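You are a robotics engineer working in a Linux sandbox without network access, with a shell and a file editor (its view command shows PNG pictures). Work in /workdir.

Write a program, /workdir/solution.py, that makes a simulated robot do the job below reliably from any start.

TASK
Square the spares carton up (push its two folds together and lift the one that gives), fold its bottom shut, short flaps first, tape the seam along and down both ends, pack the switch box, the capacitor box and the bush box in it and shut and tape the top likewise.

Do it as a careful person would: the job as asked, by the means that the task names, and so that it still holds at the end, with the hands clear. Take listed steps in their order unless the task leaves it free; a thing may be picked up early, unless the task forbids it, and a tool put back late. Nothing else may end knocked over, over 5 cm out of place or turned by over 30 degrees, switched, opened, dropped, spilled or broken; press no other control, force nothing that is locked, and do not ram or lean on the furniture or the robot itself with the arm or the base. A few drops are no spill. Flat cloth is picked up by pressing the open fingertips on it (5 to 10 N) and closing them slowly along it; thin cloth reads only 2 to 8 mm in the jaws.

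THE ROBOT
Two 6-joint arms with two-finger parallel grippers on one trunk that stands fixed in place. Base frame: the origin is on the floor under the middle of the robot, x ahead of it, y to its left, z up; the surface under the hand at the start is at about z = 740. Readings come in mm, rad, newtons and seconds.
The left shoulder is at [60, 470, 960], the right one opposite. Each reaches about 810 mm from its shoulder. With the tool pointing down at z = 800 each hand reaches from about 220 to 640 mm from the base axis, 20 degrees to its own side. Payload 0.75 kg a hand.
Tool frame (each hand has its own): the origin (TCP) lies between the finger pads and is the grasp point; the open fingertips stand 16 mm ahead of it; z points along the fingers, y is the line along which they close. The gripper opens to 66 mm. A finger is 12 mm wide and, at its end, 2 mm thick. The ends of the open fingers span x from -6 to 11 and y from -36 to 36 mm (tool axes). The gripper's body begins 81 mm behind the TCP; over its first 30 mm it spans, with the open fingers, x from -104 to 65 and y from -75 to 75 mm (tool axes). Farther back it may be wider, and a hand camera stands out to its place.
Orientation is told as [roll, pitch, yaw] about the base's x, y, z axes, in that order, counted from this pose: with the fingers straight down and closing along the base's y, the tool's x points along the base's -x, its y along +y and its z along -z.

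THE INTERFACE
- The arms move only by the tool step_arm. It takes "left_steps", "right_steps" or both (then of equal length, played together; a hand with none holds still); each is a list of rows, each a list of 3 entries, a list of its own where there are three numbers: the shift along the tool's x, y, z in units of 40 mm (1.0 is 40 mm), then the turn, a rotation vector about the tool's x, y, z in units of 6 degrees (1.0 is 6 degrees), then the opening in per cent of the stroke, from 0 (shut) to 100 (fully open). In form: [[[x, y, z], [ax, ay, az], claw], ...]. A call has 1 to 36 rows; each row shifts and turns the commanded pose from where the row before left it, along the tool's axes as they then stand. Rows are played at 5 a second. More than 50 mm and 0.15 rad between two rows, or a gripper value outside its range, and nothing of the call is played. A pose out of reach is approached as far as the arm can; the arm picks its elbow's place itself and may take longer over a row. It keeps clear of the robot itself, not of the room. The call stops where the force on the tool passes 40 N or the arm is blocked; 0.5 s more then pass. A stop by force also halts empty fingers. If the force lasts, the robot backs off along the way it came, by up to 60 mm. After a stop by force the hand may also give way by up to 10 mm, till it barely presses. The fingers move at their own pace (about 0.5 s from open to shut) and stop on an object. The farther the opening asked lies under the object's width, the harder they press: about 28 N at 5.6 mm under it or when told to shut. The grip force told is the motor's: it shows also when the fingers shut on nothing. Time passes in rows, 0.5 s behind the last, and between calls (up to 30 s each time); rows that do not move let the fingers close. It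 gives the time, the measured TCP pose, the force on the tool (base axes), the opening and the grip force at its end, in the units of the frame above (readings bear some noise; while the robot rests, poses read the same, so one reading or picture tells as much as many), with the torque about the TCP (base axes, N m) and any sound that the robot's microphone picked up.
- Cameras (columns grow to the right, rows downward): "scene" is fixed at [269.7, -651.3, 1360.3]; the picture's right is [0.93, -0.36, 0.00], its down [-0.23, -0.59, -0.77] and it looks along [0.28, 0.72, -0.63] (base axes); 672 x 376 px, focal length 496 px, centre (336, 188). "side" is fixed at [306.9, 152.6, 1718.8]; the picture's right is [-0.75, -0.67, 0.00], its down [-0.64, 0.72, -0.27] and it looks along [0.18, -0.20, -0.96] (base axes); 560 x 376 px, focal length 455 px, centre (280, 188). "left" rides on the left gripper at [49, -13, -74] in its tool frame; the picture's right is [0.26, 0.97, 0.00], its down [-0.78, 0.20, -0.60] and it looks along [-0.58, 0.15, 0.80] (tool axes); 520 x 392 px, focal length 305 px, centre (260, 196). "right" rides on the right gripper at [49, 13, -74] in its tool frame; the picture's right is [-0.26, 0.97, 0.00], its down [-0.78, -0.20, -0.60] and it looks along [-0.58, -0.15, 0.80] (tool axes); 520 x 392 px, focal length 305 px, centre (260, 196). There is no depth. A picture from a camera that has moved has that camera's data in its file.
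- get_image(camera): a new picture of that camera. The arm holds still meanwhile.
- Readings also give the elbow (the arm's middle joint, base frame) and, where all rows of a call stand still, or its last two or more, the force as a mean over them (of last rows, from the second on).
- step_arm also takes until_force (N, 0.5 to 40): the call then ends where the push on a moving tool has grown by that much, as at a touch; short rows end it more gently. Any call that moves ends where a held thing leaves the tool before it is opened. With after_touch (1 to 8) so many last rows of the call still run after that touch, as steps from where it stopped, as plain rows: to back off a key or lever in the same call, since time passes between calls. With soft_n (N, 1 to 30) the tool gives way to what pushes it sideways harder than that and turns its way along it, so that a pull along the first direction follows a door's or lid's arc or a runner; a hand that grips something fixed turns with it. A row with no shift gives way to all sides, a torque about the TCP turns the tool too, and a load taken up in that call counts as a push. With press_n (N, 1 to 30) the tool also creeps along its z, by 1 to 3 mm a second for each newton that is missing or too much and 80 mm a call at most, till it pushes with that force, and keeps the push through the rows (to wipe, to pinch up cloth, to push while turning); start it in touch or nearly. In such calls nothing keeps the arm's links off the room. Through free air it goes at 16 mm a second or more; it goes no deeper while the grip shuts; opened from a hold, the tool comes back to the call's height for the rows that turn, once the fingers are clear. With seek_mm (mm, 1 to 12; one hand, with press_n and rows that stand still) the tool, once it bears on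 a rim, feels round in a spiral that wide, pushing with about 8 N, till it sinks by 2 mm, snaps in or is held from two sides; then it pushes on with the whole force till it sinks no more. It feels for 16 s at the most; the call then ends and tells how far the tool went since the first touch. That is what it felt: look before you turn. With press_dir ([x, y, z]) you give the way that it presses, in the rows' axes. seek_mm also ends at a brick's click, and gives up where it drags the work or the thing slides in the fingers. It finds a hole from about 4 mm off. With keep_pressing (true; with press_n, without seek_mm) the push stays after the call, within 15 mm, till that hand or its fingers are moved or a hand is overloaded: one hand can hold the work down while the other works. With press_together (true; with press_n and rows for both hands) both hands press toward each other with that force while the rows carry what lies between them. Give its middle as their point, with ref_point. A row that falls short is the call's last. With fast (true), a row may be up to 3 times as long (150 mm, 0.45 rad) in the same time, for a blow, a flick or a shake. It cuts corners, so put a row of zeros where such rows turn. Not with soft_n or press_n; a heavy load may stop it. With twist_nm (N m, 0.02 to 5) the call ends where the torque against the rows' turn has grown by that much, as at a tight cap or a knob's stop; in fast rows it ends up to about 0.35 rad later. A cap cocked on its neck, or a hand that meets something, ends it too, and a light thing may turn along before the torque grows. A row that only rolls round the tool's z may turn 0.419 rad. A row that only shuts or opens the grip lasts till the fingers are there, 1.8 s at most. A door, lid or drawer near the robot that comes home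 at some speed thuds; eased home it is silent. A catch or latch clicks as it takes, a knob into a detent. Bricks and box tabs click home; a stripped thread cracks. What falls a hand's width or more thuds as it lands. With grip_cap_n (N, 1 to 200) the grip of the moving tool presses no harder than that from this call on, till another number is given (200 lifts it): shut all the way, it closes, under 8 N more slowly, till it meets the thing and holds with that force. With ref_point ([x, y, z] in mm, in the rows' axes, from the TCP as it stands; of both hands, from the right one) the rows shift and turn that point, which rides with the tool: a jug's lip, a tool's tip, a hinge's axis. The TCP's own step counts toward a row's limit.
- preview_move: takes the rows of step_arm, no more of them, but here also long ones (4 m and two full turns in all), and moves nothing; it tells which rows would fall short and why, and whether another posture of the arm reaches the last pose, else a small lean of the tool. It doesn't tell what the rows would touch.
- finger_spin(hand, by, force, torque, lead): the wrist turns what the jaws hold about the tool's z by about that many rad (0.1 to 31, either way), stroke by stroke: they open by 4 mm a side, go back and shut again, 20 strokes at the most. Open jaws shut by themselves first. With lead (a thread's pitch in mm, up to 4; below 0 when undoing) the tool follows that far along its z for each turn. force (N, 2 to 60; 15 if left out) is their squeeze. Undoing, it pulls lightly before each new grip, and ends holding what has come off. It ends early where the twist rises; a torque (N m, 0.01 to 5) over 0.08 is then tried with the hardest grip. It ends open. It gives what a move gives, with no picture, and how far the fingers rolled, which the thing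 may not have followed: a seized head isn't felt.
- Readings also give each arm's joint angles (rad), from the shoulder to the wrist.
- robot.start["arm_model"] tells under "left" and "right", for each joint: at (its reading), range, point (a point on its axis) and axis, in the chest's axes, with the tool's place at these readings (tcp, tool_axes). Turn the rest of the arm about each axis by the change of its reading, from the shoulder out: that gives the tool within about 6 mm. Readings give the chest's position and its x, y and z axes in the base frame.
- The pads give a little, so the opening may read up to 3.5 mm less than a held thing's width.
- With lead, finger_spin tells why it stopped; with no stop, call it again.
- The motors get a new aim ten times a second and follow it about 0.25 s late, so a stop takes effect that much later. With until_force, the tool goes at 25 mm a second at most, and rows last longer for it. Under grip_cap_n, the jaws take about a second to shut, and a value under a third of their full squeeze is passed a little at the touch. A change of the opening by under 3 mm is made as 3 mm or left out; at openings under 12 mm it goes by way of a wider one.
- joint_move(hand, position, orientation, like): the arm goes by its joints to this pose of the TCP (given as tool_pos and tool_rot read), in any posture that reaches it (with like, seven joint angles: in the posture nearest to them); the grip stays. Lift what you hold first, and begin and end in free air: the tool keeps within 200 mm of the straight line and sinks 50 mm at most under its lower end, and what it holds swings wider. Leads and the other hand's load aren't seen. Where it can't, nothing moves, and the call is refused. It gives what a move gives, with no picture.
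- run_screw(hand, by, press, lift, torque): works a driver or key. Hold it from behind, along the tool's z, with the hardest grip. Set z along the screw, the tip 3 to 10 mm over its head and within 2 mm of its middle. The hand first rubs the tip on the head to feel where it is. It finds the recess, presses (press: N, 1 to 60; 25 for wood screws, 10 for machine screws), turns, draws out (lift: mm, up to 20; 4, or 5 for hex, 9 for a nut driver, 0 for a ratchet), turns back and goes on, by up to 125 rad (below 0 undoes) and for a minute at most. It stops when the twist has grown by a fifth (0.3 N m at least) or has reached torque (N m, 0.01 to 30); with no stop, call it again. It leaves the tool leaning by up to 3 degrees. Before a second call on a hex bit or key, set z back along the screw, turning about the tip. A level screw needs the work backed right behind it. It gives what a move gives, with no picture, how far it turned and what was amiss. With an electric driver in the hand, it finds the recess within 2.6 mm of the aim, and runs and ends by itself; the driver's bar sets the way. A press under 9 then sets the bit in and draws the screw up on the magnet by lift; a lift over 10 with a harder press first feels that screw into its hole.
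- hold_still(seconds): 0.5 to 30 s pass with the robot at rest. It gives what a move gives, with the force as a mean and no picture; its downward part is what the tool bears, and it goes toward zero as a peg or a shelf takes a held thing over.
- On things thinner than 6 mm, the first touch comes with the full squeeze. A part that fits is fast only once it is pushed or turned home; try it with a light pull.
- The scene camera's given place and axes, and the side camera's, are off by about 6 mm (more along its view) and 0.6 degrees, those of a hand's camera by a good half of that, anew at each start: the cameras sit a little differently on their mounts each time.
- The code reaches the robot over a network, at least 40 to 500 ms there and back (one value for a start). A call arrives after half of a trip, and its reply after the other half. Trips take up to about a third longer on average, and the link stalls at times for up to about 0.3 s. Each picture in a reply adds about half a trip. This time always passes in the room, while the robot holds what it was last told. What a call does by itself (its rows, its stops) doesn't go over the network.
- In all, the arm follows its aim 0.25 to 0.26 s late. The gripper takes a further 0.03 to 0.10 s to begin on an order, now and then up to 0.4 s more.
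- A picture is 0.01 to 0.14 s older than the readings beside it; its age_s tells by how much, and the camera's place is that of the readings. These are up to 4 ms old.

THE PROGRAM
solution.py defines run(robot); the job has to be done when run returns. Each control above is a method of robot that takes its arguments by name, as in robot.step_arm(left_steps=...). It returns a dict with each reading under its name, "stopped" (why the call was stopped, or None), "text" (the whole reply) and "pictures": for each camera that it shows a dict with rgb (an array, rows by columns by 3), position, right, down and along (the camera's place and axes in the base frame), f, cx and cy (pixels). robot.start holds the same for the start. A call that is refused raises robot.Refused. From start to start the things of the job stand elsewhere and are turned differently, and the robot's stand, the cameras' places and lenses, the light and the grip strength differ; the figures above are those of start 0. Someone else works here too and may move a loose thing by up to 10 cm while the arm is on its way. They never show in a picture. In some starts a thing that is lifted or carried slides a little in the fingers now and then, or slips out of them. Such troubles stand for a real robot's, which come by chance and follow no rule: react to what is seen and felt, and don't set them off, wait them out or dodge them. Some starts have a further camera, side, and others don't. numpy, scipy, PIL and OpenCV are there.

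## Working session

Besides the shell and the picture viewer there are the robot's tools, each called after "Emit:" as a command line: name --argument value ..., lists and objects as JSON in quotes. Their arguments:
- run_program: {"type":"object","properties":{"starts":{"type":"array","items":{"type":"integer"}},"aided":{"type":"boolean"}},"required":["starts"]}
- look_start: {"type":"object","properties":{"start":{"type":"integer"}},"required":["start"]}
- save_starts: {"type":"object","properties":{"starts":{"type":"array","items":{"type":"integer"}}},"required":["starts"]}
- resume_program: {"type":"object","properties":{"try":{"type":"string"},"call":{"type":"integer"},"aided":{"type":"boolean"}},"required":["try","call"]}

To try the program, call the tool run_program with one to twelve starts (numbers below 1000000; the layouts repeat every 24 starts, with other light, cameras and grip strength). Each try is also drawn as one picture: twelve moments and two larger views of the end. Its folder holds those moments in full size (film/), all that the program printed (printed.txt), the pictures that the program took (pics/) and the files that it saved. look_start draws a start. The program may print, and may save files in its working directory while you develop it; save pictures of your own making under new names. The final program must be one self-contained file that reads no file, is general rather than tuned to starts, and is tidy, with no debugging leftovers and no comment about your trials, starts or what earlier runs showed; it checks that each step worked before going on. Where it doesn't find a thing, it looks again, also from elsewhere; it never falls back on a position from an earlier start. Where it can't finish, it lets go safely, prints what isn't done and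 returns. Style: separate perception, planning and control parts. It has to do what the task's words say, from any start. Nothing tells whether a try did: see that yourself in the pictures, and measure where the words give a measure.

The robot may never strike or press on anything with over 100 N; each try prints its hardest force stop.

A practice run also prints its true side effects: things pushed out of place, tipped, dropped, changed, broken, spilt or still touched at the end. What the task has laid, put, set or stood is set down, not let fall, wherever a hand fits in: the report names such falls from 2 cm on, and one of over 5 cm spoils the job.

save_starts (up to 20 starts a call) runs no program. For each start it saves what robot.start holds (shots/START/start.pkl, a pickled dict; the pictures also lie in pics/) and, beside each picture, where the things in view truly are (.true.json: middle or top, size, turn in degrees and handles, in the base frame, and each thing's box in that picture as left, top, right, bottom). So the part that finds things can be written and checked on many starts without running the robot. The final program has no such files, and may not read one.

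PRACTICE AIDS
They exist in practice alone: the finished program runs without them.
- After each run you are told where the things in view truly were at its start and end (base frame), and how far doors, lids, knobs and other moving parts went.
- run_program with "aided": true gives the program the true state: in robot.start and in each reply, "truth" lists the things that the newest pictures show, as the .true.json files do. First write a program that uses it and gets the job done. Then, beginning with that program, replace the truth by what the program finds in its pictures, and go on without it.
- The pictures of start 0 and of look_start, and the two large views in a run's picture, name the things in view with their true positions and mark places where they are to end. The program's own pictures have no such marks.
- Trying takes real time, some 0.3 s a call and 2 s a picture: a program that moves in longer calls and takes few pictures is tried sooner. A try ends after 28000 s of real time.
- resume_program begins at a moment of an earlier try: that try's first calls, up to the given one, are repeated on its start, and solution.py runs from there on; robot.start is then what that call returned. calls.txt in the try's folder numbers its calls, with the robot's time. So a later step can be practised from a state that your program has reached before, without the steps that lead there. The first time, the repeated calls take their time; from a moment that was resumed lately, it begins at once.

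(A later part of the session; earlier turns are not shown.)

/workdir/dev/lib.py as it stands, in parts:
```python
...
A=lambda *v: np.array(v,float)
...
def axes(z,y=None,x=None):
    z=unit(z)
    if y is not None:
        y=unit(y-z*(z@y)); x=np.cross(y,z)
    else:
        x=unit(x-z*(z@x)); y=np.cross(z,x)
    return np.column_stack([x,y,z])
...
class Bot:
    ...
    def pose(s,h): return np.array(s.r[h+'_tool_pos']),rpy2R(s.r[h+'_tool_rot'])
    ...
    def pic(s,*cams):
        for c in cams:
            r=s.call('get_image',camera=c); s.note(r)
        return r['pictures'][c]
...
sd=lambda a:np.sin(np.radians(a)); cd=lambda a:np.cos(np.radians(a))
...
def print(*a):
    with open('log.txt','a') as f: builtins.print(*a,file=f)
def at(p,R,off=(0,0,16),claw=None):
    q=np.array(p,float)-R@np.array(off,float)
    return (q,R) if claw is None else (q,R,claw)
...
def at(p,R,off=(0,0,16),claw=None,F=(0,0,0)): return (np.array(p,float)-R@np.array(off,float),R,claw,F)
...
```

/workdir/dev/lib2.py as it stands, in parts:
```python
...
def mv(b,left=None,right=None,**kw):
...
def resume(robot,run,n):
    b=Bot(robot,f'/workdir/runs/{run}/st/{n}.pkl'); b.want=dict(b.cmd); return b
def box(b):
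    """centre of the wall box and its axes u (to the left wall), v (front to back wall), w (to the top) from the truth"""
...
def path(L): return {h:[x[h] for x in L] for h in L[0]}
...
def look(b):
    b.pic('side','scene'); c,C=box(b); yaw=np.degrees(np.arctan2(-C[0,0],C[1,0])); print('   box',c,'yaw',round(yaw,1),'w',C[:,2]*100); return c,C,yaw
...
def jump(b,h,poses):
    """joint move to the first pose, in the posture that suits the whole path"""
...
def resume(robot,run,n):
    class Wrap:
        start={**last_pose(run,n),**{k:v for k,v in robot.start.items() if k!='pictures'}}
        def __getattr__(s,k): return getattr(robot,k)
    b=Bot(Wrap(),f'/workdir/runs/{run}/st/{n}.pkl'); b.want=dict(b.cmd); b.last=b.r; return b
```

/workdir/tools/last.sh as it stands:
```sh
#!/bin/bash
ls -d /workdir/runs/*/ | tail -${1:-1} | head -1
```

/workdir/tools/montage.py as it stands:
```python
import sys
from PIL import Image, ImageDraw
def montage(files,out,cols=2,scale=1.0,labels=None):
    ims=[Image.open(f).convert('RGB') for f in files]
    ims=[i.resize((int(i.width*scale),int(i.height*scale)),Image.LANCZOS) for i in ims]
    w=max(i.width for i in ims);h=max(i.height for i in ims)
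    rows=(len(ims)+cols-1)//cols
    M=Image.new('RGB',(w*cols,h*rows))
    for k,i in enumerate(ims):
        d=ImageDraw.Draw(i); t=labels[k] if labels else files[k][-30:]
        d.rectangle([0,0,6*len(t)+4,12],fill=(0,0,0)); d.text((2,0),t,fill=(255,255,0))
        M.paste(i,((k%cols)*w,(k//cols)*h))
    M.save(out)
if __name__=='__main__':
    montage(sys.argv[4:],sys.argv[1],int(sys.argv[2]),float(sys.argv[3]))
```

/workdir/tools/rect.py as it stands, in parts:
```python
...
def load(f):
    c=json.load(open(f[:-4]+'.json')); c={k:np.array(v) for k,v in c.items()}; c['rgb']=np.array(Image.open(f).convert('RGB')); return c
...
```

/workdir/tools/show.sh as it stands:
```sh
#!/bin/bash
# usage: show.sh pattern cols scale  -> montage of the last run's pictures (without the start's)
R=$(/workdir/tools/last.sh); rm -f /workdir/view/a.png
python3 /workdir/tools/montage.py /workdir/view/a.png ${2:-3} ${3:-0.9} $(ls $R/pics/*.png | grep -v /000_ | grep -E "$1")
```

View /workdir/start0/pics/000_scene.png

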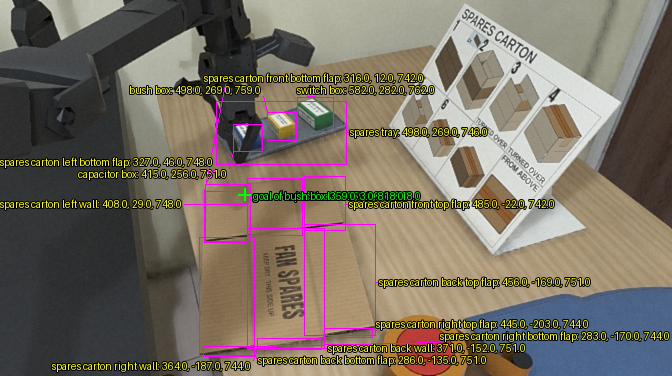

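View /workdir/start0/pics/000_side.png

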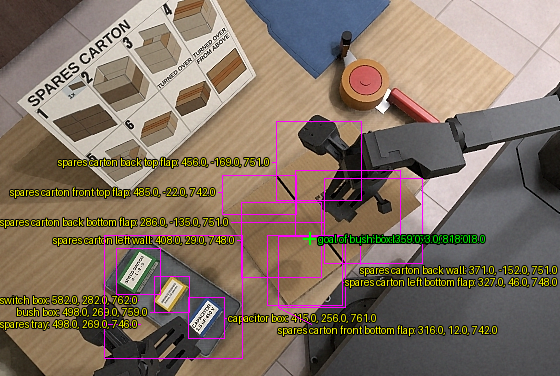

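```bash
cd /workdir; cat runs/022_start22/log.txt; cat runs/022_start22/printed.txt | head -50; ls runs/022_start22 runs/022_start22/film runs/022_start22/pics; python3 -c "
import json
d=json.load(open('shots/22/pics/000_side.true.json'))
for t in d['things']: print(t)
print([k for k in d])
"
```

```text
Q jump right [ 0.4  0.7  0.7  0.3  1.8 -1.8] margin 0.32 took 2.3 None
#90 |r [ 509 -206 1015] e[-2  1  3] F[-6 -2 -2] || [346, -144, 864] y-47 t90 w90.3 B[1 0 -3 1] T[-0 2 -0 0]
#91 |r [ 502 -196  973] e[ 1 -1 -7] F[6 3 0] || [346, -144, 864] y-47 t90 w90.3 B[1 0 -3 1] T[-0 2 -0 0]
#92 |r [ 443 -135  922] e[ 6 -8 -7] F[4 1 5] || [345, -144, 864] y-47 t90 w90.9 B[1 0 -3 99] T[0 2 -0 0]
#93 |r [ 454 -130  915] e[ 8  8 30] F[-4  2 23] || [348, -142, 864] y-47 t90 w90.8 B[1 -2 -3 111] T[-2 5 -0 0]
#94 |r [ 456 -130  914] e[ 6 12 33] F[-7  4 23] || [348, -142, 864] y-47 t90 w90.8 B[1 -3 -3 112] T[-2 5 -0 0]
#96 |r [ 453 -147 1031] e[-3  1  2] F[-6 -3 -2] || [344, -145, 864] y-47 t90 w91.0 B[1 -1 -3 62] T[0 2 -0 0]
   box [399.8 -92.  864. ] yaw 43.1 w [   0.    0. -100.]
Q jump right [ 0.7  0.3  1.3  0.   1.6 -1.6] margin 0.63 took 2.1 None
#99 |r [ 379 -175 1030] e[ 2  0 -4] F[3 3 2] || [344, -145, 864] y-47 t90 w91.0 B[1 -1 -3 62] T[0 2 -0 0]
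#100 |r [ 380 -175 1030] e[ 3  0 -4] F[4 3 1] || [344, -145, 864] y-47 t90 w91.0 B[1 -1 -3 62] T[0 2 -0 0]
#101 |r [ 380 -175  960] e[3 0 6] F[0 0 2] || [344, -145, 864] y-47 t90 w91.0 B[1 -1 -3 63] T[0 2 -0 0]
#102 |r [ 380 -175  959] e[3 0 5] F[ 1 -1  5] || [346, -143, 864] y-46 t90 w89.5 B[1 -1 -3 62] T[0 2 -0 0]
#103 |r [ 379 -175  959] e[2 0 5] F[ 2  0 16] || [346, -143, 864] y-46 t90 w89.5 B[1 -1 -3 62] T[0 2 -0 0]
#104 |l [317  -8 940] e[-1  0  0] F[-1  2 -1] || [346, -143, 864] y-46 t90 w89.5 B[1 -1 -1 62] T[0 2 -0 0]
#105 |l [ 319   -6 1018] e[-2 -1  3] F[-3  6 -1] || [346, -144, 864] y-46 t90 w89.5 B[1 -1 -1 62] T[0 2 -0 0]
   box [402.  -90.3 864. ] yaw 44.1 w [   0.3    0.3 -100. ]
Q jump left [ 1.1  0.3  1.3 -0.1  1.3  0.3] margin 0.05 took 2.6 None
#108 |l [ 293   24 1006] e[ 2 -1 -6] F[ 3 -4  0] || [346, -144, 864] y-46 t90 w89.5 B[1 -1 -1 62] T[0 2 -0 0]
#109 |l [299  12 987] e[-3 -2  7] F[0 0 2] || [346, -144, 864] y-46 t90 w89.5 B[1 -1 -1 62] T[0 2 -0 0]
   UNREACH left [366.8 -53.8 928.8] 2 [ 1.1  1.   0.4 -0.   1.6  0.2]
#110 |l [366 -56 939] e[ 0 -2 10] F[-2  3  9] || [348, -146, 864] y-47 t90 w87.5 B[1 -1 76 62] T[0 0 -0 0]
#111 |l [367 -57 929] e[ 10 -13  44] F[  9 -14  26] || [347, -146, 864] y-47 t90 w87.6 B[2 -1 86 62] T[0 0 -0 0]
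#112 |l [364 -54 926] e[ 12 -15  45] F[ 12 -16  28] || [346, -147, 864] y-47 t90 w87.9 B[2 -1 89 62] T[0 0 -0 0]
#114 |l [ 350  -32 1021] e[ 3  1 -8] F[ 4 -7  3] || [347, -146, 864] y-47 t90 w88.4 B[2 -1 48 62] T[0 1 -0 0]
   box [404.8 -94.3 864. ] yaw 42.8 w [   0.4    0.3 -100. ]
Q jump left [ 1.   0.3  1.5 -0.1  0.8  0.2] margin 0.55 took 2.3 None
#117 |l [ 389   27 1013] e[-2 -3 -7] F[ 3 -4  0] || [347, -146, 864] y-47 t90 w88.4 B[2 -1 48 62] T[0 1 -0 0]
#118 |l [ 388   27 1013] e[-2 -3 -7] F[0 0 0] || [347, -146, 864] y-47 t90 w88.4 B[2 -1 48 62] T[0 1 -0 0]
#119 |l [417  -3 957] e[-5  1  2] F[-4  5  1] || [347, -146, 864] y-47 t90 w88.3 B[2 -1 59 62] T[0 1 -0 0]
#120 |l [428   4 957] e[7 8 3] F[-1  6  0] || [347, -146, 864] y-47 t90 w88.1 B[2 1 53 62] T[0 1 -0 0]
#121 |l [429   4 957] e[7 8 3] F[-3  8 13] || [347, -146, 864] y-47 t90 w88.0 B[2 2 53 62] T[0 0 -0 0]
#122 |r [ 377 -180  954] e[ 0 -5  0] F[-2 -4  2] || [357, -139, 864] y-46 t90 w87.5 B[1 1 52 64] T[0 8 -0 0]
#123 |r [ 379 -177 1020] e[ 2 -2 -9] F[ 1 -1 -2] || [346, -149, 864] y-46 t90 w87.6 B[1 1 52 63] T[0 -2 -0 0]
   box [404. -98. 864.] yaw 42.8 w [   0.    0. -100.]
Q jump right [ 0.6 -0.1  1.8  0.2  1.1 -1.8] margin 0.8 took 2.0 None
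#126 |r [ 352 -224 1018] e[ 1  2 -3] F[2 2 0] || [346, -149, 864] y-46 t90 w87.6 B[1 1 52 63] T[2 -2 -0 0]
#127 |r [ 364 -217  992] e[ 1 -2  4] F[1 0 2] || [346, -149, 864] y-47 t90 w87.6 B[1 1 52 63] T[2 -2 -0 0]
#128 |r [ 422 -177  989] e[  4 -13  15] F[-13 -19  19] || [378, -136, 864] y-42 t92 w88.1 B[2 0 52 62] T[-2 19 -1 0]
#129 |r [ 439 -175  920] e[  7 -24 -10] F[ -8 -14  14] || [407, -139, 864] y-35 t92 w89.4 B[4 -2 52 62] T[-1 19 -3 1]
#131 |l [460  32 952] e[39 36 -2] F[ 2 12  3] || [412, -138, 864] y-27 t91 w84.1 B[-4 -6 55 62] T[0 15 -1 1]
   box [453.5 -73.2 862.9] yaw 60.7 w [  -0.8   -1.4 -100. ]
#134 |l [400  -6 957] e[  3  17 -14] F[-8 26  4] || [426, -166, 861] y4 t88 w80.9 B[-9 -13 55 62] T[15 7 -1 1]
   STOPPED stopped in row 8 (left hand): the force on the tool passed its limit at 42 N (the readings are from after the stop); the commanded pose is now the measured one
#135 |l [405 -17 954] e[17 20 26] F[-1  2  2] || [433, -180, 863] y5 t90 w80.8 B[-10 -13 56 62] T[9 4 -1 1]
#137 |r [ 536 -167 1019] e[ 37 -57   5] F[-6 -2 -2] || [453, -202, 904] y8 t109 w86.3 B[-1 -2 48 62] T[3 7 -1 1]
   box [ 448.  -129.9  879.3] yaw 96.6 w [  4.4 -32.1 -94.6]
runs/022_start22:
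calls.txt
film
film.png
log.txt
pics
printed.txt
solution.py
st

runs/022_start22/film:
00_245s.png
01_245s.png
02_256s.png
03_261s.png
04_272s.png
05_283s.png
06_299s.png
07_307s.png
08_309s.png
09_316s.png
10_319s.png
11_319s.png

runs/022_start22/pics:
123_scene.json
123_scene.png
129_scene.json
129_scene.png
131_side.json
131_side.png
132_scene.json
132_scene.png
140_side.json
140_side.png
141_scene.json
141_scene.png
147_scene.json
147_scene.png
149_side.json
149_side.png
150_scene.json
150_scene.png
158_side.json
158_side.png
159_scene.json
159_scene.png
164_scene.json
164_scene.png
166_side.json
166_side.png
167_scene.json
167_scene.png
170_scene.json
170_scene.png
172_side.json
172_side.png
173_scene.json
173_scene.png
{'name': 'spares carton', 'centre': [452.0, 30.0, 742.0], 'size': [220.0, 96.0, 4.0], 'yaw': -90.0, 'tilt': 0, 'foot_top_z': [740.0, 743.0]}
{'name': 'switch box', 'centre': [537.0, 285.0, 762.0], 'size': [80.0, 46.0, 36.0], 'yaw': -87.0, 'tilt': 0, 'foot_top_z': [744.0, 780.0], 'box': [146, 254, 178, 278]}
{'name': 'spares carton inside', 'top': [410.0, 30.0, 818.0], 'size': [208.0, 138.0], 'yaw': -90.0}
{'name': 'capacitor box', 'centre': [367.0, 285.0, 761.0], 'size': [70.0, 42.0, 34.0], 'yaw': -93.0, 'tilt': 0, 'foot_top_z': [744.0, 778.0], 'box': [214, 298, 245, 339]}
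{'name': 'bush box', 'centre': [452.0, 285.0, 759.0], 'size': [60.0, 40.0, 30.0], 'yaw': -90.0, 'tilt': 0, 'foot_top_z': [744.0, 774.0], 'box': [194, 298, 205, 315]}
{'name': 'spares tray', 'centre': [452.0, 285.0, 746.0], 'size': [130.0, 270.0, 12.0], 'yaw': -90.0, 'tilt': 0, 'foot_top_z': [740.0, 752.0], 'box': [138, 242, 262, 359]}
{'name': 'spares carton back bottom flap', 'centre': [366.0, -120.0, 751.0], 'handles': [[336.0, -156.0, 751.0]], 'moves': 'turns', 'axis': [0.0, -1.0, 0.0], 'pivot': [404.0, -120.0, 751.0], 'now': 0.0, 'shut_open': [90.0, 0.0], 'box': [285, 134, 351, 213]}
{'name': 'spares carton front bottom flap', 'centre': [366.0, 30.0, 742.0], 'handles': [[336.0, 66.0, 742.0]], 'moves': 'turns', 'axis': [0.0, 1.0, 0.0], 'pivot': [404.0, 30.0, 742.0], 'now': 0.0, 'shut_open': [90.0, 0.0], 'box': [253, 192, 326, 269]}
{'name': 'spares carton left bottom flap', 'centre': [370.0, 65.0, 748.0], 'handles': [[340.0, 41.0, 749.0]], 'moves': 'turns', 'axis': [0.0, -1.0, 0.03], 'pivot': [408.0, 65.0, 748.0], 'now': 0.0, 'shut_open': [90.0, 0.0], 'box': [249, 198, 310, 268]}
{'name': 'spares carton back wall', 'centre': [452.0, -120.0, 751.0], 'moves': 'turns', 'axis': [-1.0, 0.0, 0.0], 'pivot': [453.0, -230.0, 749.0], 'now': 178.0, 'shut_open': [90.0, 0.0], 'box': [249, 110, 324, 198]}
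{'name': 'spares carton left wall', 'centre': [452.0, 65.0, 748.0], 'moves': 'turns', 'axis': [-1.0, 0.0, 0.0], 'pivot': [452.0, -10.0, 749.0], 'now': 2.0, 'shut_open': [90.0, 0.0], 'box': [216, 179, 283, 252]}
{'name': 'spares carton back top flap', 'centre': [539.0, -120.0, 751.0], 'handles': [[569.0, -120.0, 751.0]], 'moves': 'turns', 'axis': [0.0, 1.0, 0.0], 'pivot': [501.0, -120.0, 751.0], 'now': 0.0, 'shut_open': [90.0, 0.0], 'box': [224, 100, 295, 177]}
{'name': 'spares carton front top flap', 'centre': [539.0, 30.0, 742.0], 'handles': [[569.0, 30.0, 742.0]], 'moves': 'turns', 'axis': [0.0, -1.0, 0.0], 'pivot': [501.0, 30.0, 742.0], 'now': 0.0, 'shut_open': [90.0, 0.0], 'box': [189, 163, 250, 229]}
{'name': 'spares carton left top flap', 'centre': [535.0, 65.0, 748.0], 'handles': [[565.0, 65.0, 748.0]], 'moves': 'turns', 'axis': [0.0, 1.0, -0.03], 'pivot': [497.0, 65.0, 748.0], 'now': 0.0, 'shut_open': [90.0, 0.0], 'box': [190, 165, 250, 231]}
{'name': 'leaflet', 'centre': [742.0, -45.0, 873.0], 'size': [420.0, 193.0, 265.0], 'yaw': -90.0, 'tilt': 0, 'foot_top_z': [740.0, 1005.0], 'box': [53, 0, 253, 209]}
{'name': 'red tape gun', 'centre': [472.0, -375.0, 769.0], 'size': [307.0, 125.0, 58.0], 'yaw': 0.0, 'tilt': 1, 'foot_top_z': [739.0, 800.0], 'handles': [[379.0, -392.0, 770.0]], 'box': [292, 23, 340, 85]}
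['time_s', 'things']
```

```bash
cd /workdir; cat runs/018_start22/log.txt; cat runs/018_start22/solution.py; cat runs/020_start22/solution.py | head -40; ls view; cat tools/rect.py
```

```text
   box [461.7 -58.3 818.3] yaw -0.8 w [100.   -1.5  -0.4]
#68 |l [448 102 865] e[ -2   3 -11] F[-1  0 -2] |r [ 456 -296  979] e[  2   1 -11] F[ 0  0 -2] || [462, -62, 742] y-91 t0 w92.8 B[1 0 0 -0] T[1 0 -0 0]
Q jump left [ 1.4  0.5  1.8 -1.5  1.3  2.3] margin 0.43 took 3.8 None
#69 |l [316  52 953] e[ 2  0 -4] F[ 1 -3 -2] || [462, -62, 742] y-91 t0 w92.8 B[1 0 0 -0] T[1 0 -0 0]
Q jump right [ 1.4  0.2  2.2 -1.6  1.3  2.5] margin 0.26 took 3.5 None
#70 |r [ 313 -165  955] e[ 2 -1 -2] F[ 1  2 -2] || [462, -62, 742] y-91 t0 w92.8 B[1 0 0 -0] T[1 0 -0 0]
#71 |l [372  52 848] e[-2  0  3] F[0 3 2] |r [ 368 -165  847] e[-2  0  2] F[-1 -2  2] || [462, -62, 742] y-91 t0 w92.8 B[1 0 0 -0] T[1 0 -0 0]
#73 |l [382  62 848] e[ 8 10  3] F[-1  6  2] |r [ 376 -177  847] e[  6 -11   2] F[-2 -7  4] || [471, -62, 742] y-91 t0 w90.4 B[1 0 1 2] T[1 0 -0 0]
2.4 2.4
#74 |l [406  93 975] e[ 6  5 10] F[-2  4  4] |r [ 400 -132  967] e[ 0 -3  2] F[-4 -4 -1] || [300, -28, 865] y-92 t86 w91.7 B[1 0 1 1] T[13 0 -0 0]
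Q [0.8 0.7 0.8 0.1 1.7 0.8] [0.7 0.6 1.1 0.1 1.7 0.7]
   box [376.8 -28.  871. ] yaw -1.1 w [  7.7  -4.7 -99.6]
#77 |l [409  93 970] e[ 9  4 18] F[ 5 -2 14] |r [ 403 -132  959] e[ 3 -4  7] F[ 0 -4  3] || [299, -30, 863] y-92 t88 w92.5 B[1 0 -0 2] T[18 0 -0 0]
#78 |l [403  89 959] e[3 1 7] F[1 0 2] |r [ 402 -129  956] e[ 2 -1  4] F[-1  0  0] || [301, -25, 864] y-92 t90 w92.0 B[1 0 -0 1] T[3 0 -0 0]
#79 |l [371  88 947] e[ 1  0 -5] F[ 4 -5  0] |r [ 372 -128  946] e[ 2  1 -6] F[3 4 0] || [301, -25, 864] y-92 t90 w92.0 B[1 0 -0 1] T[3 0 -0 0]
#80 |l [373  92 946] e[ 3  3 -6] F[ 1  0 -1] |r [ 372 -132  946] e[ 2 -3 -6] F[ 0 -1  1] || [302, -26, 864] y-92 t90 w92.0 B[1 0 0 4] T[3 0 -0 0]
#81 |l [318  -6 970] e[-1  3  2] F[-4  7 -2] |r [ 473 -166  970] e[ 1 -4  2] F[-3 -5 -1] || [342, -142, 890] y-47 t92 w91.2 B[1 0 -2 2] T[3 0 -0 0]
Q [1.1 0.7 0.8 0.1 1.6 1.8] [ 0.6  0.6  0.9 -0.   1.6 -0.1]
   box [398. -89. 888.] yaw 43.2 w [  -2.    -1.9 -100. ]
#84 |l [319  -7 956] e[0 1 4] F[0 0 1] |r [ 475 -166  958] e[ 4 -4  6] F[ 0 -2  2] || [345, -143, 877] y-47 t92 w91.0 B[1 0 -2 2] T[3 0 -0 0]
#85 |l [319  -8 956] e[1 1 4] F[-2  5 -1] |r [ 474 -163  956] e[ 3 -1  4] F[0 0 2] || [343, -143, 864] y-47 t90 w88.7 B[1 0 -1 1] T[3 0 -0 0]
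#86 |l [ 318   -7 1011] e[-2  0  4] F[-4  6 -1] |r [ 474 -162 1009] e[ 0 -3  2] F[-5 -4 -2] || [343, -143, 864] y-47 t90 w88.7 B[1 0 -1 1] T[3 0 -0 0]
   box [399.8 -91.7 864. ] yaw 42.8 w [   0.    0. -100.]
import sys; sys.path.insert(0,'/workdir/dev')
from lib2 import *
def run(robot):
    b=resume(robot,'011_start22',65)
    c,C,yaw=look(b)
    C0=np.column_stack([Y,Z,X]); C=rot(Z,yaw)@C0; c[2]=815
    P=lambda c,C,claw,back=0:pinch(c,C,claw,back,12,30,90)
    b.mv(**{h:(b.pose(h)[0]+A(0,0,110),b.pose(h)[1],70) for h in ('left','right')})
    c1=A(370,-20,875)
    W=[P(c+40*Z,C,0)]
    for k in np.linspace(0,1,7)[1:]:
        W.append(P((c+40*Z)*(1-k)+k*c1+25*Z*np.sin(np.pi*k),rot(Z,yaw*(1-k))@rot(Y,90*k)@C0,0))
    W0=[P(c+100*Z,C,70,60),P(c,C,70,60),P(c,C,70)]
    for h in ('left','right'): b.jump(h,path(W0+W)[h])
    b.mv(**path(W0[1:]),mm=15,hold=1); b.pic('scene')
    b.mv(**P(c,C,0),hold=3); print(b.r['left_opening'],b.r['right_opening'])
    b.mv(**path(W),mm=20,deg=5); print('Q',b.q('left'),b.q('right')); look(b)
    C1=rot(Y,90)@C0; c1[2]=862
    b.mv(**P(c1,C1,0),mm=8,hold=1)
    b.mv(**P(c1,C1,70),hold=2)
    P=lambda c,C,claw,back=0:pinch(c,C,claw,back,3,0,90)
    b.mv(**P(c1,C1,70),hold=1)
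    b.mv(**P(c1,C1,0),hold=3)
    c1[2]=878; c2=A(395,-85,878)
    b.mv(**path([P(c1+(c2-c1)*k,rot(Z,45*k)@C1,0) for k in np.linspace(0,1,6)]),mm=20,deg=5); print('Q',b.q('left'),b.q('right')); look(b)
    C2=rot(Z,45)@C1; c2[2]=862
    b.mv(**P(c2,C2,0),mm=8,hold=1)
    b.mv(**P(c2,C2,70),hold=2)
    b.mv(**P(c2,C2,70,55))
    c,C,yaw=look(b)
import sys; sys.path.insert(0,'/workdir/dev')
from lib2 import *
def run(robot):
    b=resume(robot,'018_start22',84)
    C2=rot(Z,45)@rot(Y,90)@np.column_stack([Y,Z,X]); c2=A(395,-85,848)
    P=lambda c,C,claw,back=0:pinch(c,C,claw,back,3,0,90)
    b.mv(**{h:(*w,(0,0,-3)) for h,w in P(c2,C2,0).items()},mm=8,hold=1)
    b.mv(left=(*P(c2,C2,0)['left'],(0,0,-8)),right=P(c2,C2,70)['right'],hold=2)
    b.mv(right=P(c2,C2,70,65)['right'])
    c,C,yaw=look(b); u,v,w=C.T; top=A(c[0],c[1],912)
    def short(s,a,r=55,claw=35): return at(top-4*Z+s*u*(108.5-r*sd(a))+Z*r*cd(a),axes(-s*u*sd(25)-Z*cd(25),x=s*u),claw=claw)
    def fold(h,s):
        W=[short(s,-25,105),short(s,-30,65)]+[short(s,a) for a in (-10,10,30,50,70,90,105,115)]
        b.jump(h,W); b.mv(**{h:W[0]})
        b.mv(**{h:W[1:6]},mm=12,hold=1); b.mv(**{h:W[6:8]},mm=12,hold=1); b.mv(**{h:W[8:]},mm=12,hold=1); b.pic('scene')
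        b.mv(**{h:[short(s,90),short(s,20,110)]},mm=15,hold=1)
    fold('right',-1)
    c,C,yaw=look(b); u,v,w=C.T; top=A(c[0],c[1],912)
    hold=lambda dz,claw,F=0:(top-u*55-v*73.5+Z*dz,axes(-Z,x=u),claw,(0,0,-F))
    b.jump('right',[hold(125,70),hold(30,70)])
    b.mv(right=[hold(125,70),hold(30,70)],hold=1); b.mv(right=hold(30,0),hold=3)
    b.mv(right=hold(30,0,8),left=P(c2,C2,70)['left'],hold=2)
    b.mv(left=P(c2,C2,70,65)['left'])
    c,C,yaw=look(b); u,v,w=C.T; top=A(c[0],c[1],912)
    fold('left',1)
    c,C,yaw=look(b); u,v,w=C.T; top=A(c[0],c[1],912)
    def long(s,a,r=58,F=0):
        if s>0: return at(top+u*50+v*(73.5-r*sd(a))+Z*r*cd(a),axes(-u*sd(40)-Z*cd(40)-0.35*v,x=u),claw=0,F=(0,0,-F))
        return at(top-u*50-v*(73.5-r*sd(a))+Z*r*cd(a),axes(u*sd(15)-Z*cd(15)+0.4*v,x=-u),claw=0,F=(0,0,-F))
    W=[long(1,-25,110),long(1,-30,65)]+[long(1,a) for a in (-10,10,30,50,70,86)]
    b.jump('left',W); b.mv(left=W[0]); b.mv(left=W[1:6],mm=12,hold=1); b.mv(left=W[6:]+[long(1,87,58,10)],mm=12,hold=1); b.pic('scene')
    p,R=b.want['right']; b.mv(right=(p,R,70),hold=2); b.mv(right=(p+85*Z,R))
    c,C,yaw=look(b); u,v,w=C.T; top=A(c[0],c[1],912)
    W=[long(-1,-25,110),long(-1,-30,65)]+[long(-1,a) for a in (-10,10,30,50,70,86)]
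    b.jump('right',W); b.mv(right=W[0]); b.mv(right=W[1:6],mm=12,hold=1); b.mv(right=W[6:]+[long(-1,87,58,10)],mm=12,hold=1); b.pic('scene')
    b.mv(left=long(1,40,90),right=long(-1,40,90),mm=12,hold=1); look(b)
a.png
b.png
c.png
import json,numpy as np,cv2
from PIL import Image
def load(f):
    c=json.load(open(f[:-4]+'.json')); c={k:np.array(v) for k,v in c.items()}; c['rgb']=np.array(Image.open(f).convert('RGB')); return c
def proj(c,P):
    d=np.asarray(P,float)-c['position']; z=d@c['along']
    return np.stack([c['cx']+c['f']*(d@c['right'])/z,c['cy']+c['f']*(d@c['down'])/z],-1)
def rect(c,z,x0,x1,y0,y1,s):
    xs=np.arange(x0,x1,1/s); ys=np.arange(y1,y0,-1/s); Xg,Yg=np.meshgrid(xs,ys)
    uv=proj(c,np.stack([Xg,Yg,np.full_like(Xg,z)],-1)).astype('float32')
    im=cv2.remap(c['rgb'],uv[...,0]-.5,uv[...,1]-.5,cv2.INTER_CUBIC)
    for x in range(int(np.ceil(x0/20))*20,int(x1),20):
        cv2.line(im,(int((x-x0)*s),0),(int((x-x0)*s),im.shape[0]),(0,255,255),1); cv2.putText(im,str(x),(int((x-x0)*s)+2,12),0,0.4,(0,255,0))
    for y in range(int(np.ceil(y0/20))*20,int(y1),20):
        cv2.line(im,(0,int((y1-y)*s)),(im.shape[1],int((y1-y)*s)),(0,255,255),1); cv2.putText(im,str(y),(2,int((y1-y)*s)-2),0,0.4,(0,255,0))
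    return im
```

```bash
cd /workdir; cat > solution.py <<'EOF'
import sys; sys.path.insert(0,'/workdir/dev')
from lib2 import *
H=(('left',1),('right',-1))
def run(robot):
    b=resume(robot,'018_start22',80)
    def frame(see=True):
        c,C=look(b)[:2] if see else box(b); return A(c[0],c[1],912),C[:,0],C[:,1]
    b.mv(**{h:(*b.pose(h),60) for h,s in H},hold=2)
    b.mv(**{h:(b.pose(h)[0]+75*Z+s*30*Y,b.pose(h)[1],60) for h,s in H})
    top,u,v=frame()
    def short(s,a,r=58,F=0,t=None):
        hinge=top-4*Z+s*u*108.5
        n=-s*u*cd(a)-Z*sd(a); t=20 if a<80 else 12
        return at(hinge-s*u*r*sd(a)+Z*r*cd(a)-5*n,axes(-s*u*sd(t)-Z*cd(t),x=-s*u),claw=0,F=n*F)
    W={h:[short(s,-25,100),short(s,-25,62),short(s,0,58,3)]+[short(s,a,54,7) for a in range(15,136,15)] for h,s in H}
    for h,s in H: b.jump(h,W[h])
    b.mv(**{h:W[h][:2] for h in W}); b.mv(**{h:W[h][2:9] for h in W},mm=10,hold=1); b.pic('side')
    b.mv(**{h:W[h][9:] for h in W},mm=10,hold=1)
    b.mv(**{h:short(s,145,50,10) for h,s in H},mm=10,hold=1); b.pic('scene','side')
    b.mv(**{h:[short(s,100),short(s,20,110)] for h,s in H},mm=15,hold=1)
    top,u,v=frame()
EOF
python3 tools/dry.py 018_start22 80
```

```text
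#81 #82 Q jump left [0.7 0.2 1.5 0.3 1.2 2.2] margin 0.62 took 0.0 None
#85 Q jump right [0.6 0.1 1.7 0.3 1.2 2.1] margin 0.68 took 0.0 None
#86 #87 #88 #90 #91 #94 
```

Emit:
resume_program --try "018_start22" --call 80 --aided true

```text
start 22: the program ran to its end; ended at 256 s after 16 calls; force stops 0; side effects: none; picture: runs/023_start22/film.png
truly, at the start (base frame, mm): spares carton middle [452.0, 30.0, 742.0], turned -90.0 degrees; switch box middle [537.0, 285.0, 762.0], turned -87.0 degrees; spares carton inside top [410.0, 30.0, 818.0], turned -90.0 degrees; capacitor box middle [367.0, 285.0, 761.0], turned -93.0 degrees; bush box middle [452.0, 285.0, 759.0], turned -90.0 degrees; spares tray middle [452.0, 285.0, 746.0], turned -90.0 degrees; spares carton back bottom flap middle [366.0, -120.0, 751.0], turned to 0.0 degrees (shut 90.0, open 0.0); spares carton front bottom flap middle [366.0, 30.0, 742.0], turned to 0.0 degrees (shut 90.0, open 0.0); spares carton left bottom flap middle [370.0, 65.0, 748.0], turned to 0.0 degrees (shut 90.0, open 0.0); spares carton back wall middle [452.0, -120.0, 751.0], turned to 178.0 degrees (shut 90.0, open 0.0); spares carton left wall middle [452.0, 65.0, 748.0], turned to 2.0 degrees (shut 90.0, open 0.0); spares carton back top flap middle [539.0, -120.0, 751.0], turned to 0.0 degrees (shut 90.0, open 0.0); spares carton front top flap middle [539.0, 30.0, 742.0], turned to 0.0 degrees (shut 90.0, open 0.0); spares carton left top flap middle [535.0, 65.0, 748.0], turned to 0.0 degrees (shut 90.0, open 0.0); leaflet middle [742.0, -45.0, 873.0], turned -90.0 degrees; red tape gun middle [472.0, -375.0, 769.0], turned 0.0 degrees
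truly, at the end (base frame, mm): spares carton middle [450.0, -14.0, 864.0], turned -2.0 degrees; switch box middle [537.0, 285.0, 762.0], turned -87.0 degrees; spares carton inside top [452.0, 63.0, 906.0], turned -2.0 degrees; capacitor box middle [367.0, 285.0, 761.0], turned -93.0 degrees; bush box middle [452.0, 285.0, 759.0], turned -90.0 degrees; spares carton left bottom flap middle [357.0, 65.0, 944.0], turned to 20.3 degrees (shut 90.0, open 0.0); spares carton front bottom flap middle [450.0, -14.0, 950.0], turned to -0.3 degrees (shut 90.0, open 0.0); spares carton back bottom flap middle [462.0, 139.0, 950.0], turned to 0.0 degrees (shut 90.0, open 0.0); spares carton left wall middle [344.0, 66.0, 864.0], turned to 86.8 degrees (shut 90.0, open 0.0); spares carton back wall middle [462.0, 139.0, 864.0], turned to 93.2 degrees (shut 90.0, open 0.0); spares carton right bottom flap middle [570.0, 59.0, 946.0], turned to -3.2 degrees (shut 90.0, open 0.0); spares carton left top flap middle [345.0, 66.0, 782.0], turned to 1.2 degrees (shut 90.0, open 0.0); spares carton right wall middle [567.0, 60.0, 864.0], turned to 86.8 degrees (shut 90.0, open 0.0); spares carton front top flap middle [450.0, -11.0, 778.0], turned to 3.5 degrees (shut 90.0, open 0.0); spares carton back top flap middle [462.0, 140.0, 778.0], turned to -0.4 degrees (shut 90.0, open 0.0); spares carton right top flap middle [568.0, 60.0, 782.0], turned to -0.8 degrees (shut 90.0, open 0.0)
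truly, parts that move: spares carton back bottom flap turns from 90 (shut) to 0 (open) degrees: 0 at the start, 0 to 0 on the way, 0 at the end; spares carton front bottom flap turns from 90 (shut) to 0 (open) degrees: 0 at the start, -0.3 to 1.2 on the way, -0.3 at the end; spares carton left bottom flap turns from 90 (shut) to 0 (open) degrees: 0 at the start, -19.4 to 53.7 on the way, 20.3 at the end; spares carton back wall turns from 90 (shut) to 0 (open) degrees: 178 at the start, 70.1 to 178 on the way, 93.2 at the end; spares carton left wall turns from 90 (shut) to 0 (open) degrees: 2 at the start, 2 to 109.9 on the way, 86.8 at the end; spares carton back top flap turns from 90 (shut) to 0 (open) degrees: 0 at the start, -1.1 to 10.6 on the way, -0.4 at the end; spares carton front top flap turns from 90 (shut) to 0 (open) degrees: 0 at the start, 0 to 17.3 on the way, 3.5 at the end; spares carton left top flap turns from 90 (shut) to 0 (open) degrees: 0 at the start, -0.2 to 2.6 on the way, 1.2 at the end
```

```bash
cd /workdir; cat runs/023_start22/log.txt; ls runs/023_start22/pics/*.png
```

```text
#81 |l [372  91 946] e[-1  0  0] F[-1  1  0] |r [ 373 -131  946] e[0 0 0] F[0 0 0] || [303, -26, 864] y-92 t90 w91.7 B[1 0 1 1] T[3 0 -0 0]
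#82 |l [ 369  117 1011] e[ -4  -4 -10] F[ 0 -2 -3] |r [ 369 -156 1010] e[ -3   5 -11] F[ 0  3 -2] || [280, -23, 896] y-92 t102 w89.3 B[1 0 -5 -5] T[3 0 -0 0]
   box [371.  -27.4 880.5] yaw -2.0 w [ -7.3  -1.2 -99.7]
Q jump left [0.7 0.2 1.5 0.3 1.2 2.2] margin 0.64 took 2.6 None
#85 |l [ 368  122 1006] e[ -8 -11  -3] F[ 2 -7  0] || [292, -32, 897] y-98 t103 w109.9 B[1 0 -19 -12] T[3 0 -0 0]
Q jump right [0.6 0.1 1.7 0.3 1.2 2.1] margin 0.66 took 1.9 None
#86 |r [ 366 -186 1010] e[ 0  2 -4] F[3 3 0] || [360, -20, 897] y-64 t104 w83.1 B[1 0 -8 -3] T[3 3 -0 0]
#87 |l [376 108 999] e[-1 -9 24] F[-1 -2 15] |r [ 368 -174  983] e[ 2 -2  4] F[ 1 -1  1] || [494, 55, 894] y20 t105 w66.8 B[1 0 -1 -3] T[3 11 -0 -2]
#88 |l [373  25 949] e[ 0 -5 21] F[-2  0  3] |r [364 -87 923] e[-5 -2 -6] F[-2 -2  0] || [463, -42, 904] y-1 t91 w86.9 B[-0 0 54 -3] T[7 -1 1 -1]
#90 |l [377  49 882] e[ 3  6 -6] F[-1 -1  1] |r [ 373 -104  888] e[ 4 -6 -2] F[0 0 1] || [491, -19, 899] y13 t96 w88.8 B[-0 0 38 -3] T[4 -1 2 -1]
#91 |l [383  66 869] e[  9  14 -16] F[ 3 -4  2] |r [ 375 -119  876] e[  7 -13 -11] F[2 2 0] || [501, -4, 899] y15 t96 w91.1 B[-0 0 32 -3] T[4 -1 3 -1]
   STOPPED stopped in row 14 (left hand): the held thing left the tool; the commanded pose is now the measured one
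#94 |l [ 371   53 1016] e[ -3   0 -11] F[ 0  1 -2] |r [ 366 -107 1019] e[ -2   1 -10] F[ 1  0 -2] || [450, -14, 864] y-2 t90 w86.8 B[-0 0 20 -3] T[4 -0 1 -1]
   box [455.8  62.8 864. ] yaw 87.5 w [   0.    0. -100.]
runs/023_start22/pics/114_side.png
runs/023_start22/pics/115_scene.png
runs/023_start22/pics/120_side.png
runs/023_start22/pics/124_scene.png
runs/023_start22/pics/125_side.png
runs/023_start22/pics/127_side.png
runs/023_start22/pics/128_scene.png
```

View /workdir/runs/023_start22/film.png

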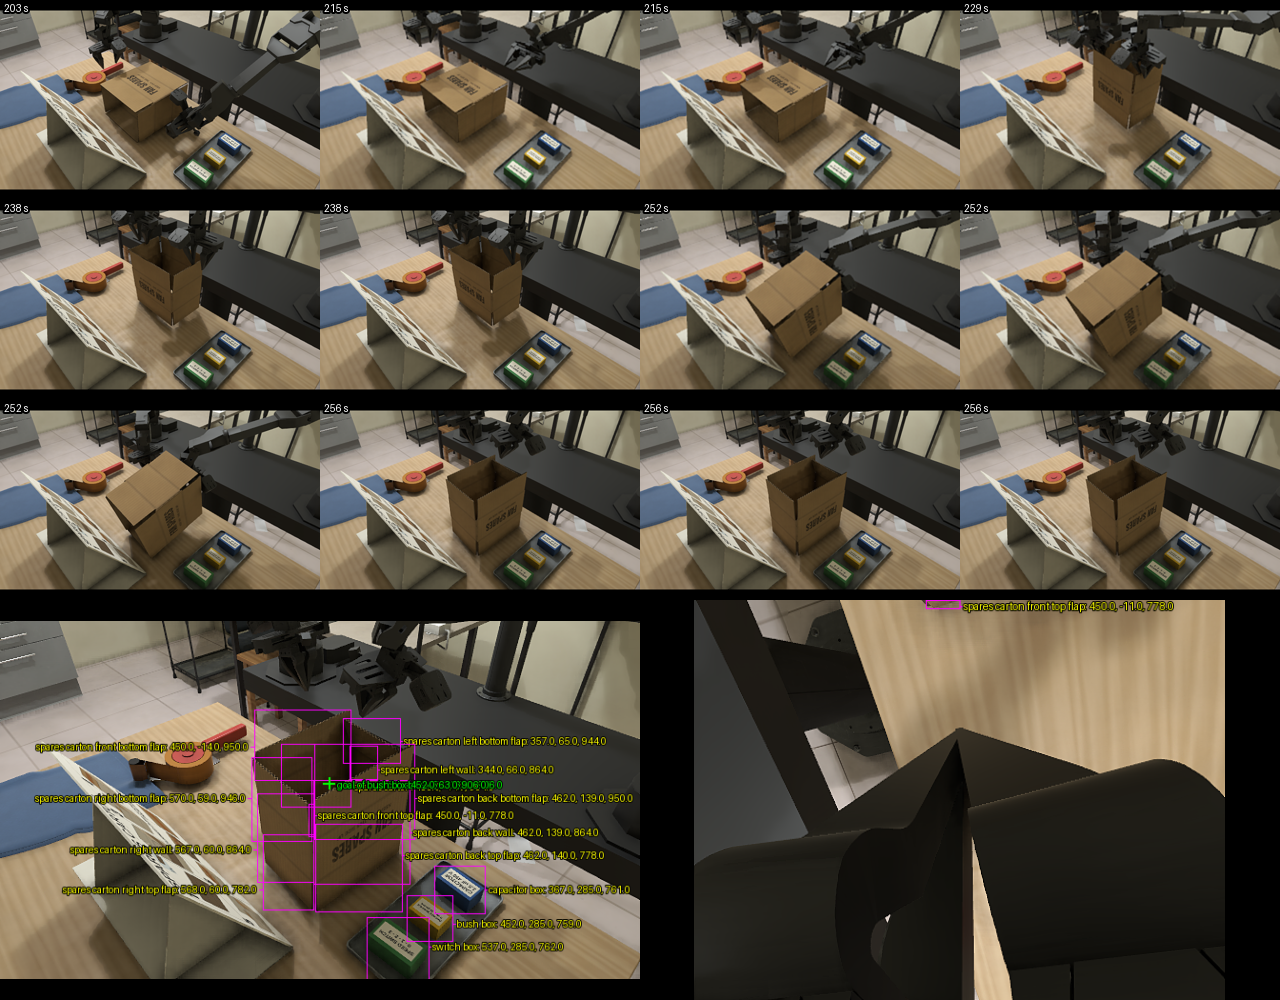

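```bash
cd /workdir; python3 - <<'EOF'
s=open('solution.py').read()
s=s.replace("b.mv(**{h:(b.pose(h)[0]+75*Z+s*30*Y,b.pose(h)[1],60) for h,s in H})","b.mv(**{h:(b.pose(h)[0]+85*Z,b.pose(h)[1],60) for h,s in H})")
s=s.replace("short(s,-25,100)","short(s,-25,115)")
open('solution.py','w').write(s)
EOF
python3 tools/dry.py 018_start22 80
```

```text
#81 #82 Q jump left [0.7 0.2 1.5 0.3 1.3 2.2] margin 0.62 took 0.0 None
#85 Q jump right [0.6 0.1 1.6 0.3 1.2 2.1] margin 0.68 took 0.0 None
#86 #87 #88 #90 #91 #94 
```

Emit:
resume_program --try "018_start22" --call 80 --aided true

```text
start 22: the program ran to its end; ended at 257 s after 16 calls; force stops 0; side effects: none; picture: runs/024_start22/film.png
truly, at the start (base frame, mm): spares carton middle [452.0, 30.0, 742.0], turned -90.0 degrees; switch box middle [537.0, 285.0, 762.0], turned -87.0 degrees; spares carton inside top [410.0, 30.0, 818.0], turned -90.0 degrees; capacitor box middle [367.0, 285.0, 761.0], turned -93.0 degrees; bush box middle [452.0, 285.0, 759.0], turned -90.0 degrees; spares tray middle [452.0, 285.0, 746.0], turned -90.0 degrees; spares carton back bottom flap middle [366.0, -120.0, 751.0], turned to 0.0 degrees (shut 90.0, open 0.0); spares carton front bottom flap middle [366.0, 30.0, 742.0], turned to 0.0 degrees (shut 90.0, open 0.0); spares carton left bottom flap middle [370.0, 65.0, 748.0], turned to 0.0 degrees (shut 90.0, open 0.0); spares carton back wall middle [452.0, -120.0, 751.0], turned to 178.0 degrees (shut 90.0, open 0.0); spares carton left wall middle [452.0, 65.0, 748.0], turned to 2.0 degrees (shut 90.0, open 0.0); spares carton back top flap middle [539.0, -120.0, 751.0], turned to 0.0 degrees (shut 90.0, open 0.0); spares carton front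 top flap middle [539.0, 30.0, 742.0], turned to 0.0 degrees (shut 90.0, open 0.0); spares carton left top flap middle [535.0, 65.0, 748.0], turned to 0.0 degrees (shut 90.0, open 0.0); leaflet middle [742.0, -45.0, 873.0], turned -90.0 degrees; red tape gun middle [472.0, -375.0, 769.0], turned 0.0 degrees
truly, at the end (base frame, mm): spares carton middle [294.0, -24.0, 864.0], turned -92.0 degrees; switch box middle [537.0, 285.0, 762.0], turned -87.0 degrees; spares carton inside top [371.0, -27.0, 906.0], turned -92.0 degrees; capacitor box middle [367.0, 285.0, 761.0], turned -93.0 degrees; bush box middle [452.0, 285.0, 759.0], turned -90.0 degrees; spares carton right bottom flap middle [368.0, -107.0, 928.0], turned to 58.2 degrees (shut 90.0, open 0.0); spares carton left bottom flap middle [374.0, 51.0, 927.0], turned to 60.5 degrees (shut 90.0, open 0.0); spares carton back bottom flap middle [448.0, -32.0, 950.0], turned to -1.4 degrees (shut 90.0, open 0.0); spares carton front bottom flap middle [297.0, -24.0, 950.0], turned to 4.3 degrees (shut 90.0, open 0.0); spares carton right wall middle [366.0, -139.0, 864.0], turned to 89.3 degrees (shut 90.0, open 0.0); spares carton left wall middle [376.0, 84.0, 864.0], turned to 89.3 degrees (shut 90.0, open 0.0); spares carton back wall middle [448.0, -32.0, 864.0], turned to 90.7 degrees (shut 90.0, open 0.0); spares carton right top flap middle [366.0, -140.0, 781.0], turned to -1.3 degrees (shut 90.0, open 0.0); spares carton left top flap middle [376.0, 83.0, 781.0], turned to 1.4 degrees (shut 90.0, open 0.0); spares carton back top flap middle [448.0, -32.0, 778.0], turned to -1.0 degrees (shut 90.0, open 0.0); spares carton front top flap middle [299.0, -24.0, 778.0], turned to 7.3 degrees (shut 90.0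, open 0.0)
truly, parts that move: spares carton back bottom flap turns from 90 (shut) to 0 (open) degrees: 0 at the start, -13.5 to 0 on the way, -1.4 at the end; spares carton front bottom flap turns from 90 (shut) to 0 (open) degrees: 0 at the start, 0 to 17.8 on the way, 4.3 at the end; spares carton left bottom flap turns from 90 (shut) to 0 (open) degrees: 0 at the start, 0 to 93.9 on the way, 60.5 at the end; spares carton back wall turns from 90 (shut) to 0 (open) degrees: 178 at the start, 88.3 to 178 on the way, 90.7 at the end; spares carton left wall turns from 90 (shut) to 0 (open) degrees: 2 at the start, 2 to 91.7 on the way, 89.3 at the end; spares carton back top flap turns from 90 (shut) to 0 (open) degrees: 0 at the start, -9.8 to 2.4 on the way, -1 at the end; spares carton front top flap turns from 90 (shut) to 0 (open) degrees: 0 at the start, 0 to 18.9 on the way, 7.3 at the end; spares carton left top flap turns from 90 (shut) to 0 (open) degrees: 0 at the start, -0.2 to 1.6 on the way, 1.4 at the end
```

```bash
cd /workdir; cat $(tools/last.sh)/log.txt; tools/show.sh 'scene|side' 3 0.9
```

```text
#81 |l [373  92 947] e[-1  0  0] F[-2  2  0] |r [ 373 -131  946] e[0 0 0] F[0 0 0] || [303, -26, 864] y-92 t90 w91.7 B[1 0 1 1] T[3 0 -0 0]
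#82 |l [ 373   92 1026] e[ 0  0 -5] F[-1  2 -2] |r [ 373 -132 1020] e[  0   0 -11] F[ 0  0 -1] || [303, -26, 864] y-92 t90 w91.7 B[1 0 1 1] T[3 0 -0 0]
   box [380.1 -26.  864. ] yaw -1.3 w [   0.    0. -100.]
Q jump left [0.7 0.2 1.5 0.3 1.3 2.2] margin 0.62 took 2.5 None
#85 |l [ 384  139 1021] e[ 0 -2 -4] F[ 3 -4  0] || [303, -26, 864] y-92 t90 w91.7 B[1 0 1 1] T[3 0 -0 0]
Q jump right [0.6 0.1 1.6 0.3 1.2 2.1] margin 0.69 took 1.9 None
#86 |r [ 377 -191 1022] e[ 1  2 -3] F[3 2 0] || [303, -26, 864] y-92 t90 w91.7 B[1 0 1 1] T[3 0 -0 0]
#87 |l [385 120 983] e[2 1 6] F[0 0 1] |r [ 379 -172  982] e[ 2 -2  5] F[0 0 1] || [303, -26, 864] y-92 t90 w91.7 B[1 0 1 1] T[3 0 -0 0]
#88 |l [382  38 925] e[ 0  6 -4] F[-4  5  3] |r [380 -90 925] e[ 1 -6 -4] F[-2 -5  4] || [307, -28, 864] y-91 t90 w90.6 B[1 0 90 95] T[2 2 -0 0]
#90 |l [384  33 922] e[  2 -11  32] F[ 2 -9 24] |r [382 -85 921] e[ 4 11 32] F[-3  6 27] || [290, -28, 862] y-91 t89 w90.5 B[13 -6 92 98] T[14 -6 -0 0]
#91 |l [382  37 918] e[  0 -16  33] F[  2 -14  30] |r [387 -90 915] e[ 8 15 29] F[ 3 13 26] || [284, -24, 860] y-91 t89 w88.8 B[18 -13 94 104] T[19 -10 1 -1]
#94 |l [ 380   55 1017] e[ -2   0 -11] F[ 0  0 -1] |r [ 376 -106 1018] e[ -3   1 -10] F[ 1  0 -2] || [294, -24, 864] y-92 t90 w89.3 B[4 -1 60 58] T[19 -1 1 -1]
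   box [371.2 -27.8 864. ] yaw -2.6 w [   0.6   -0.  -100. ]
```

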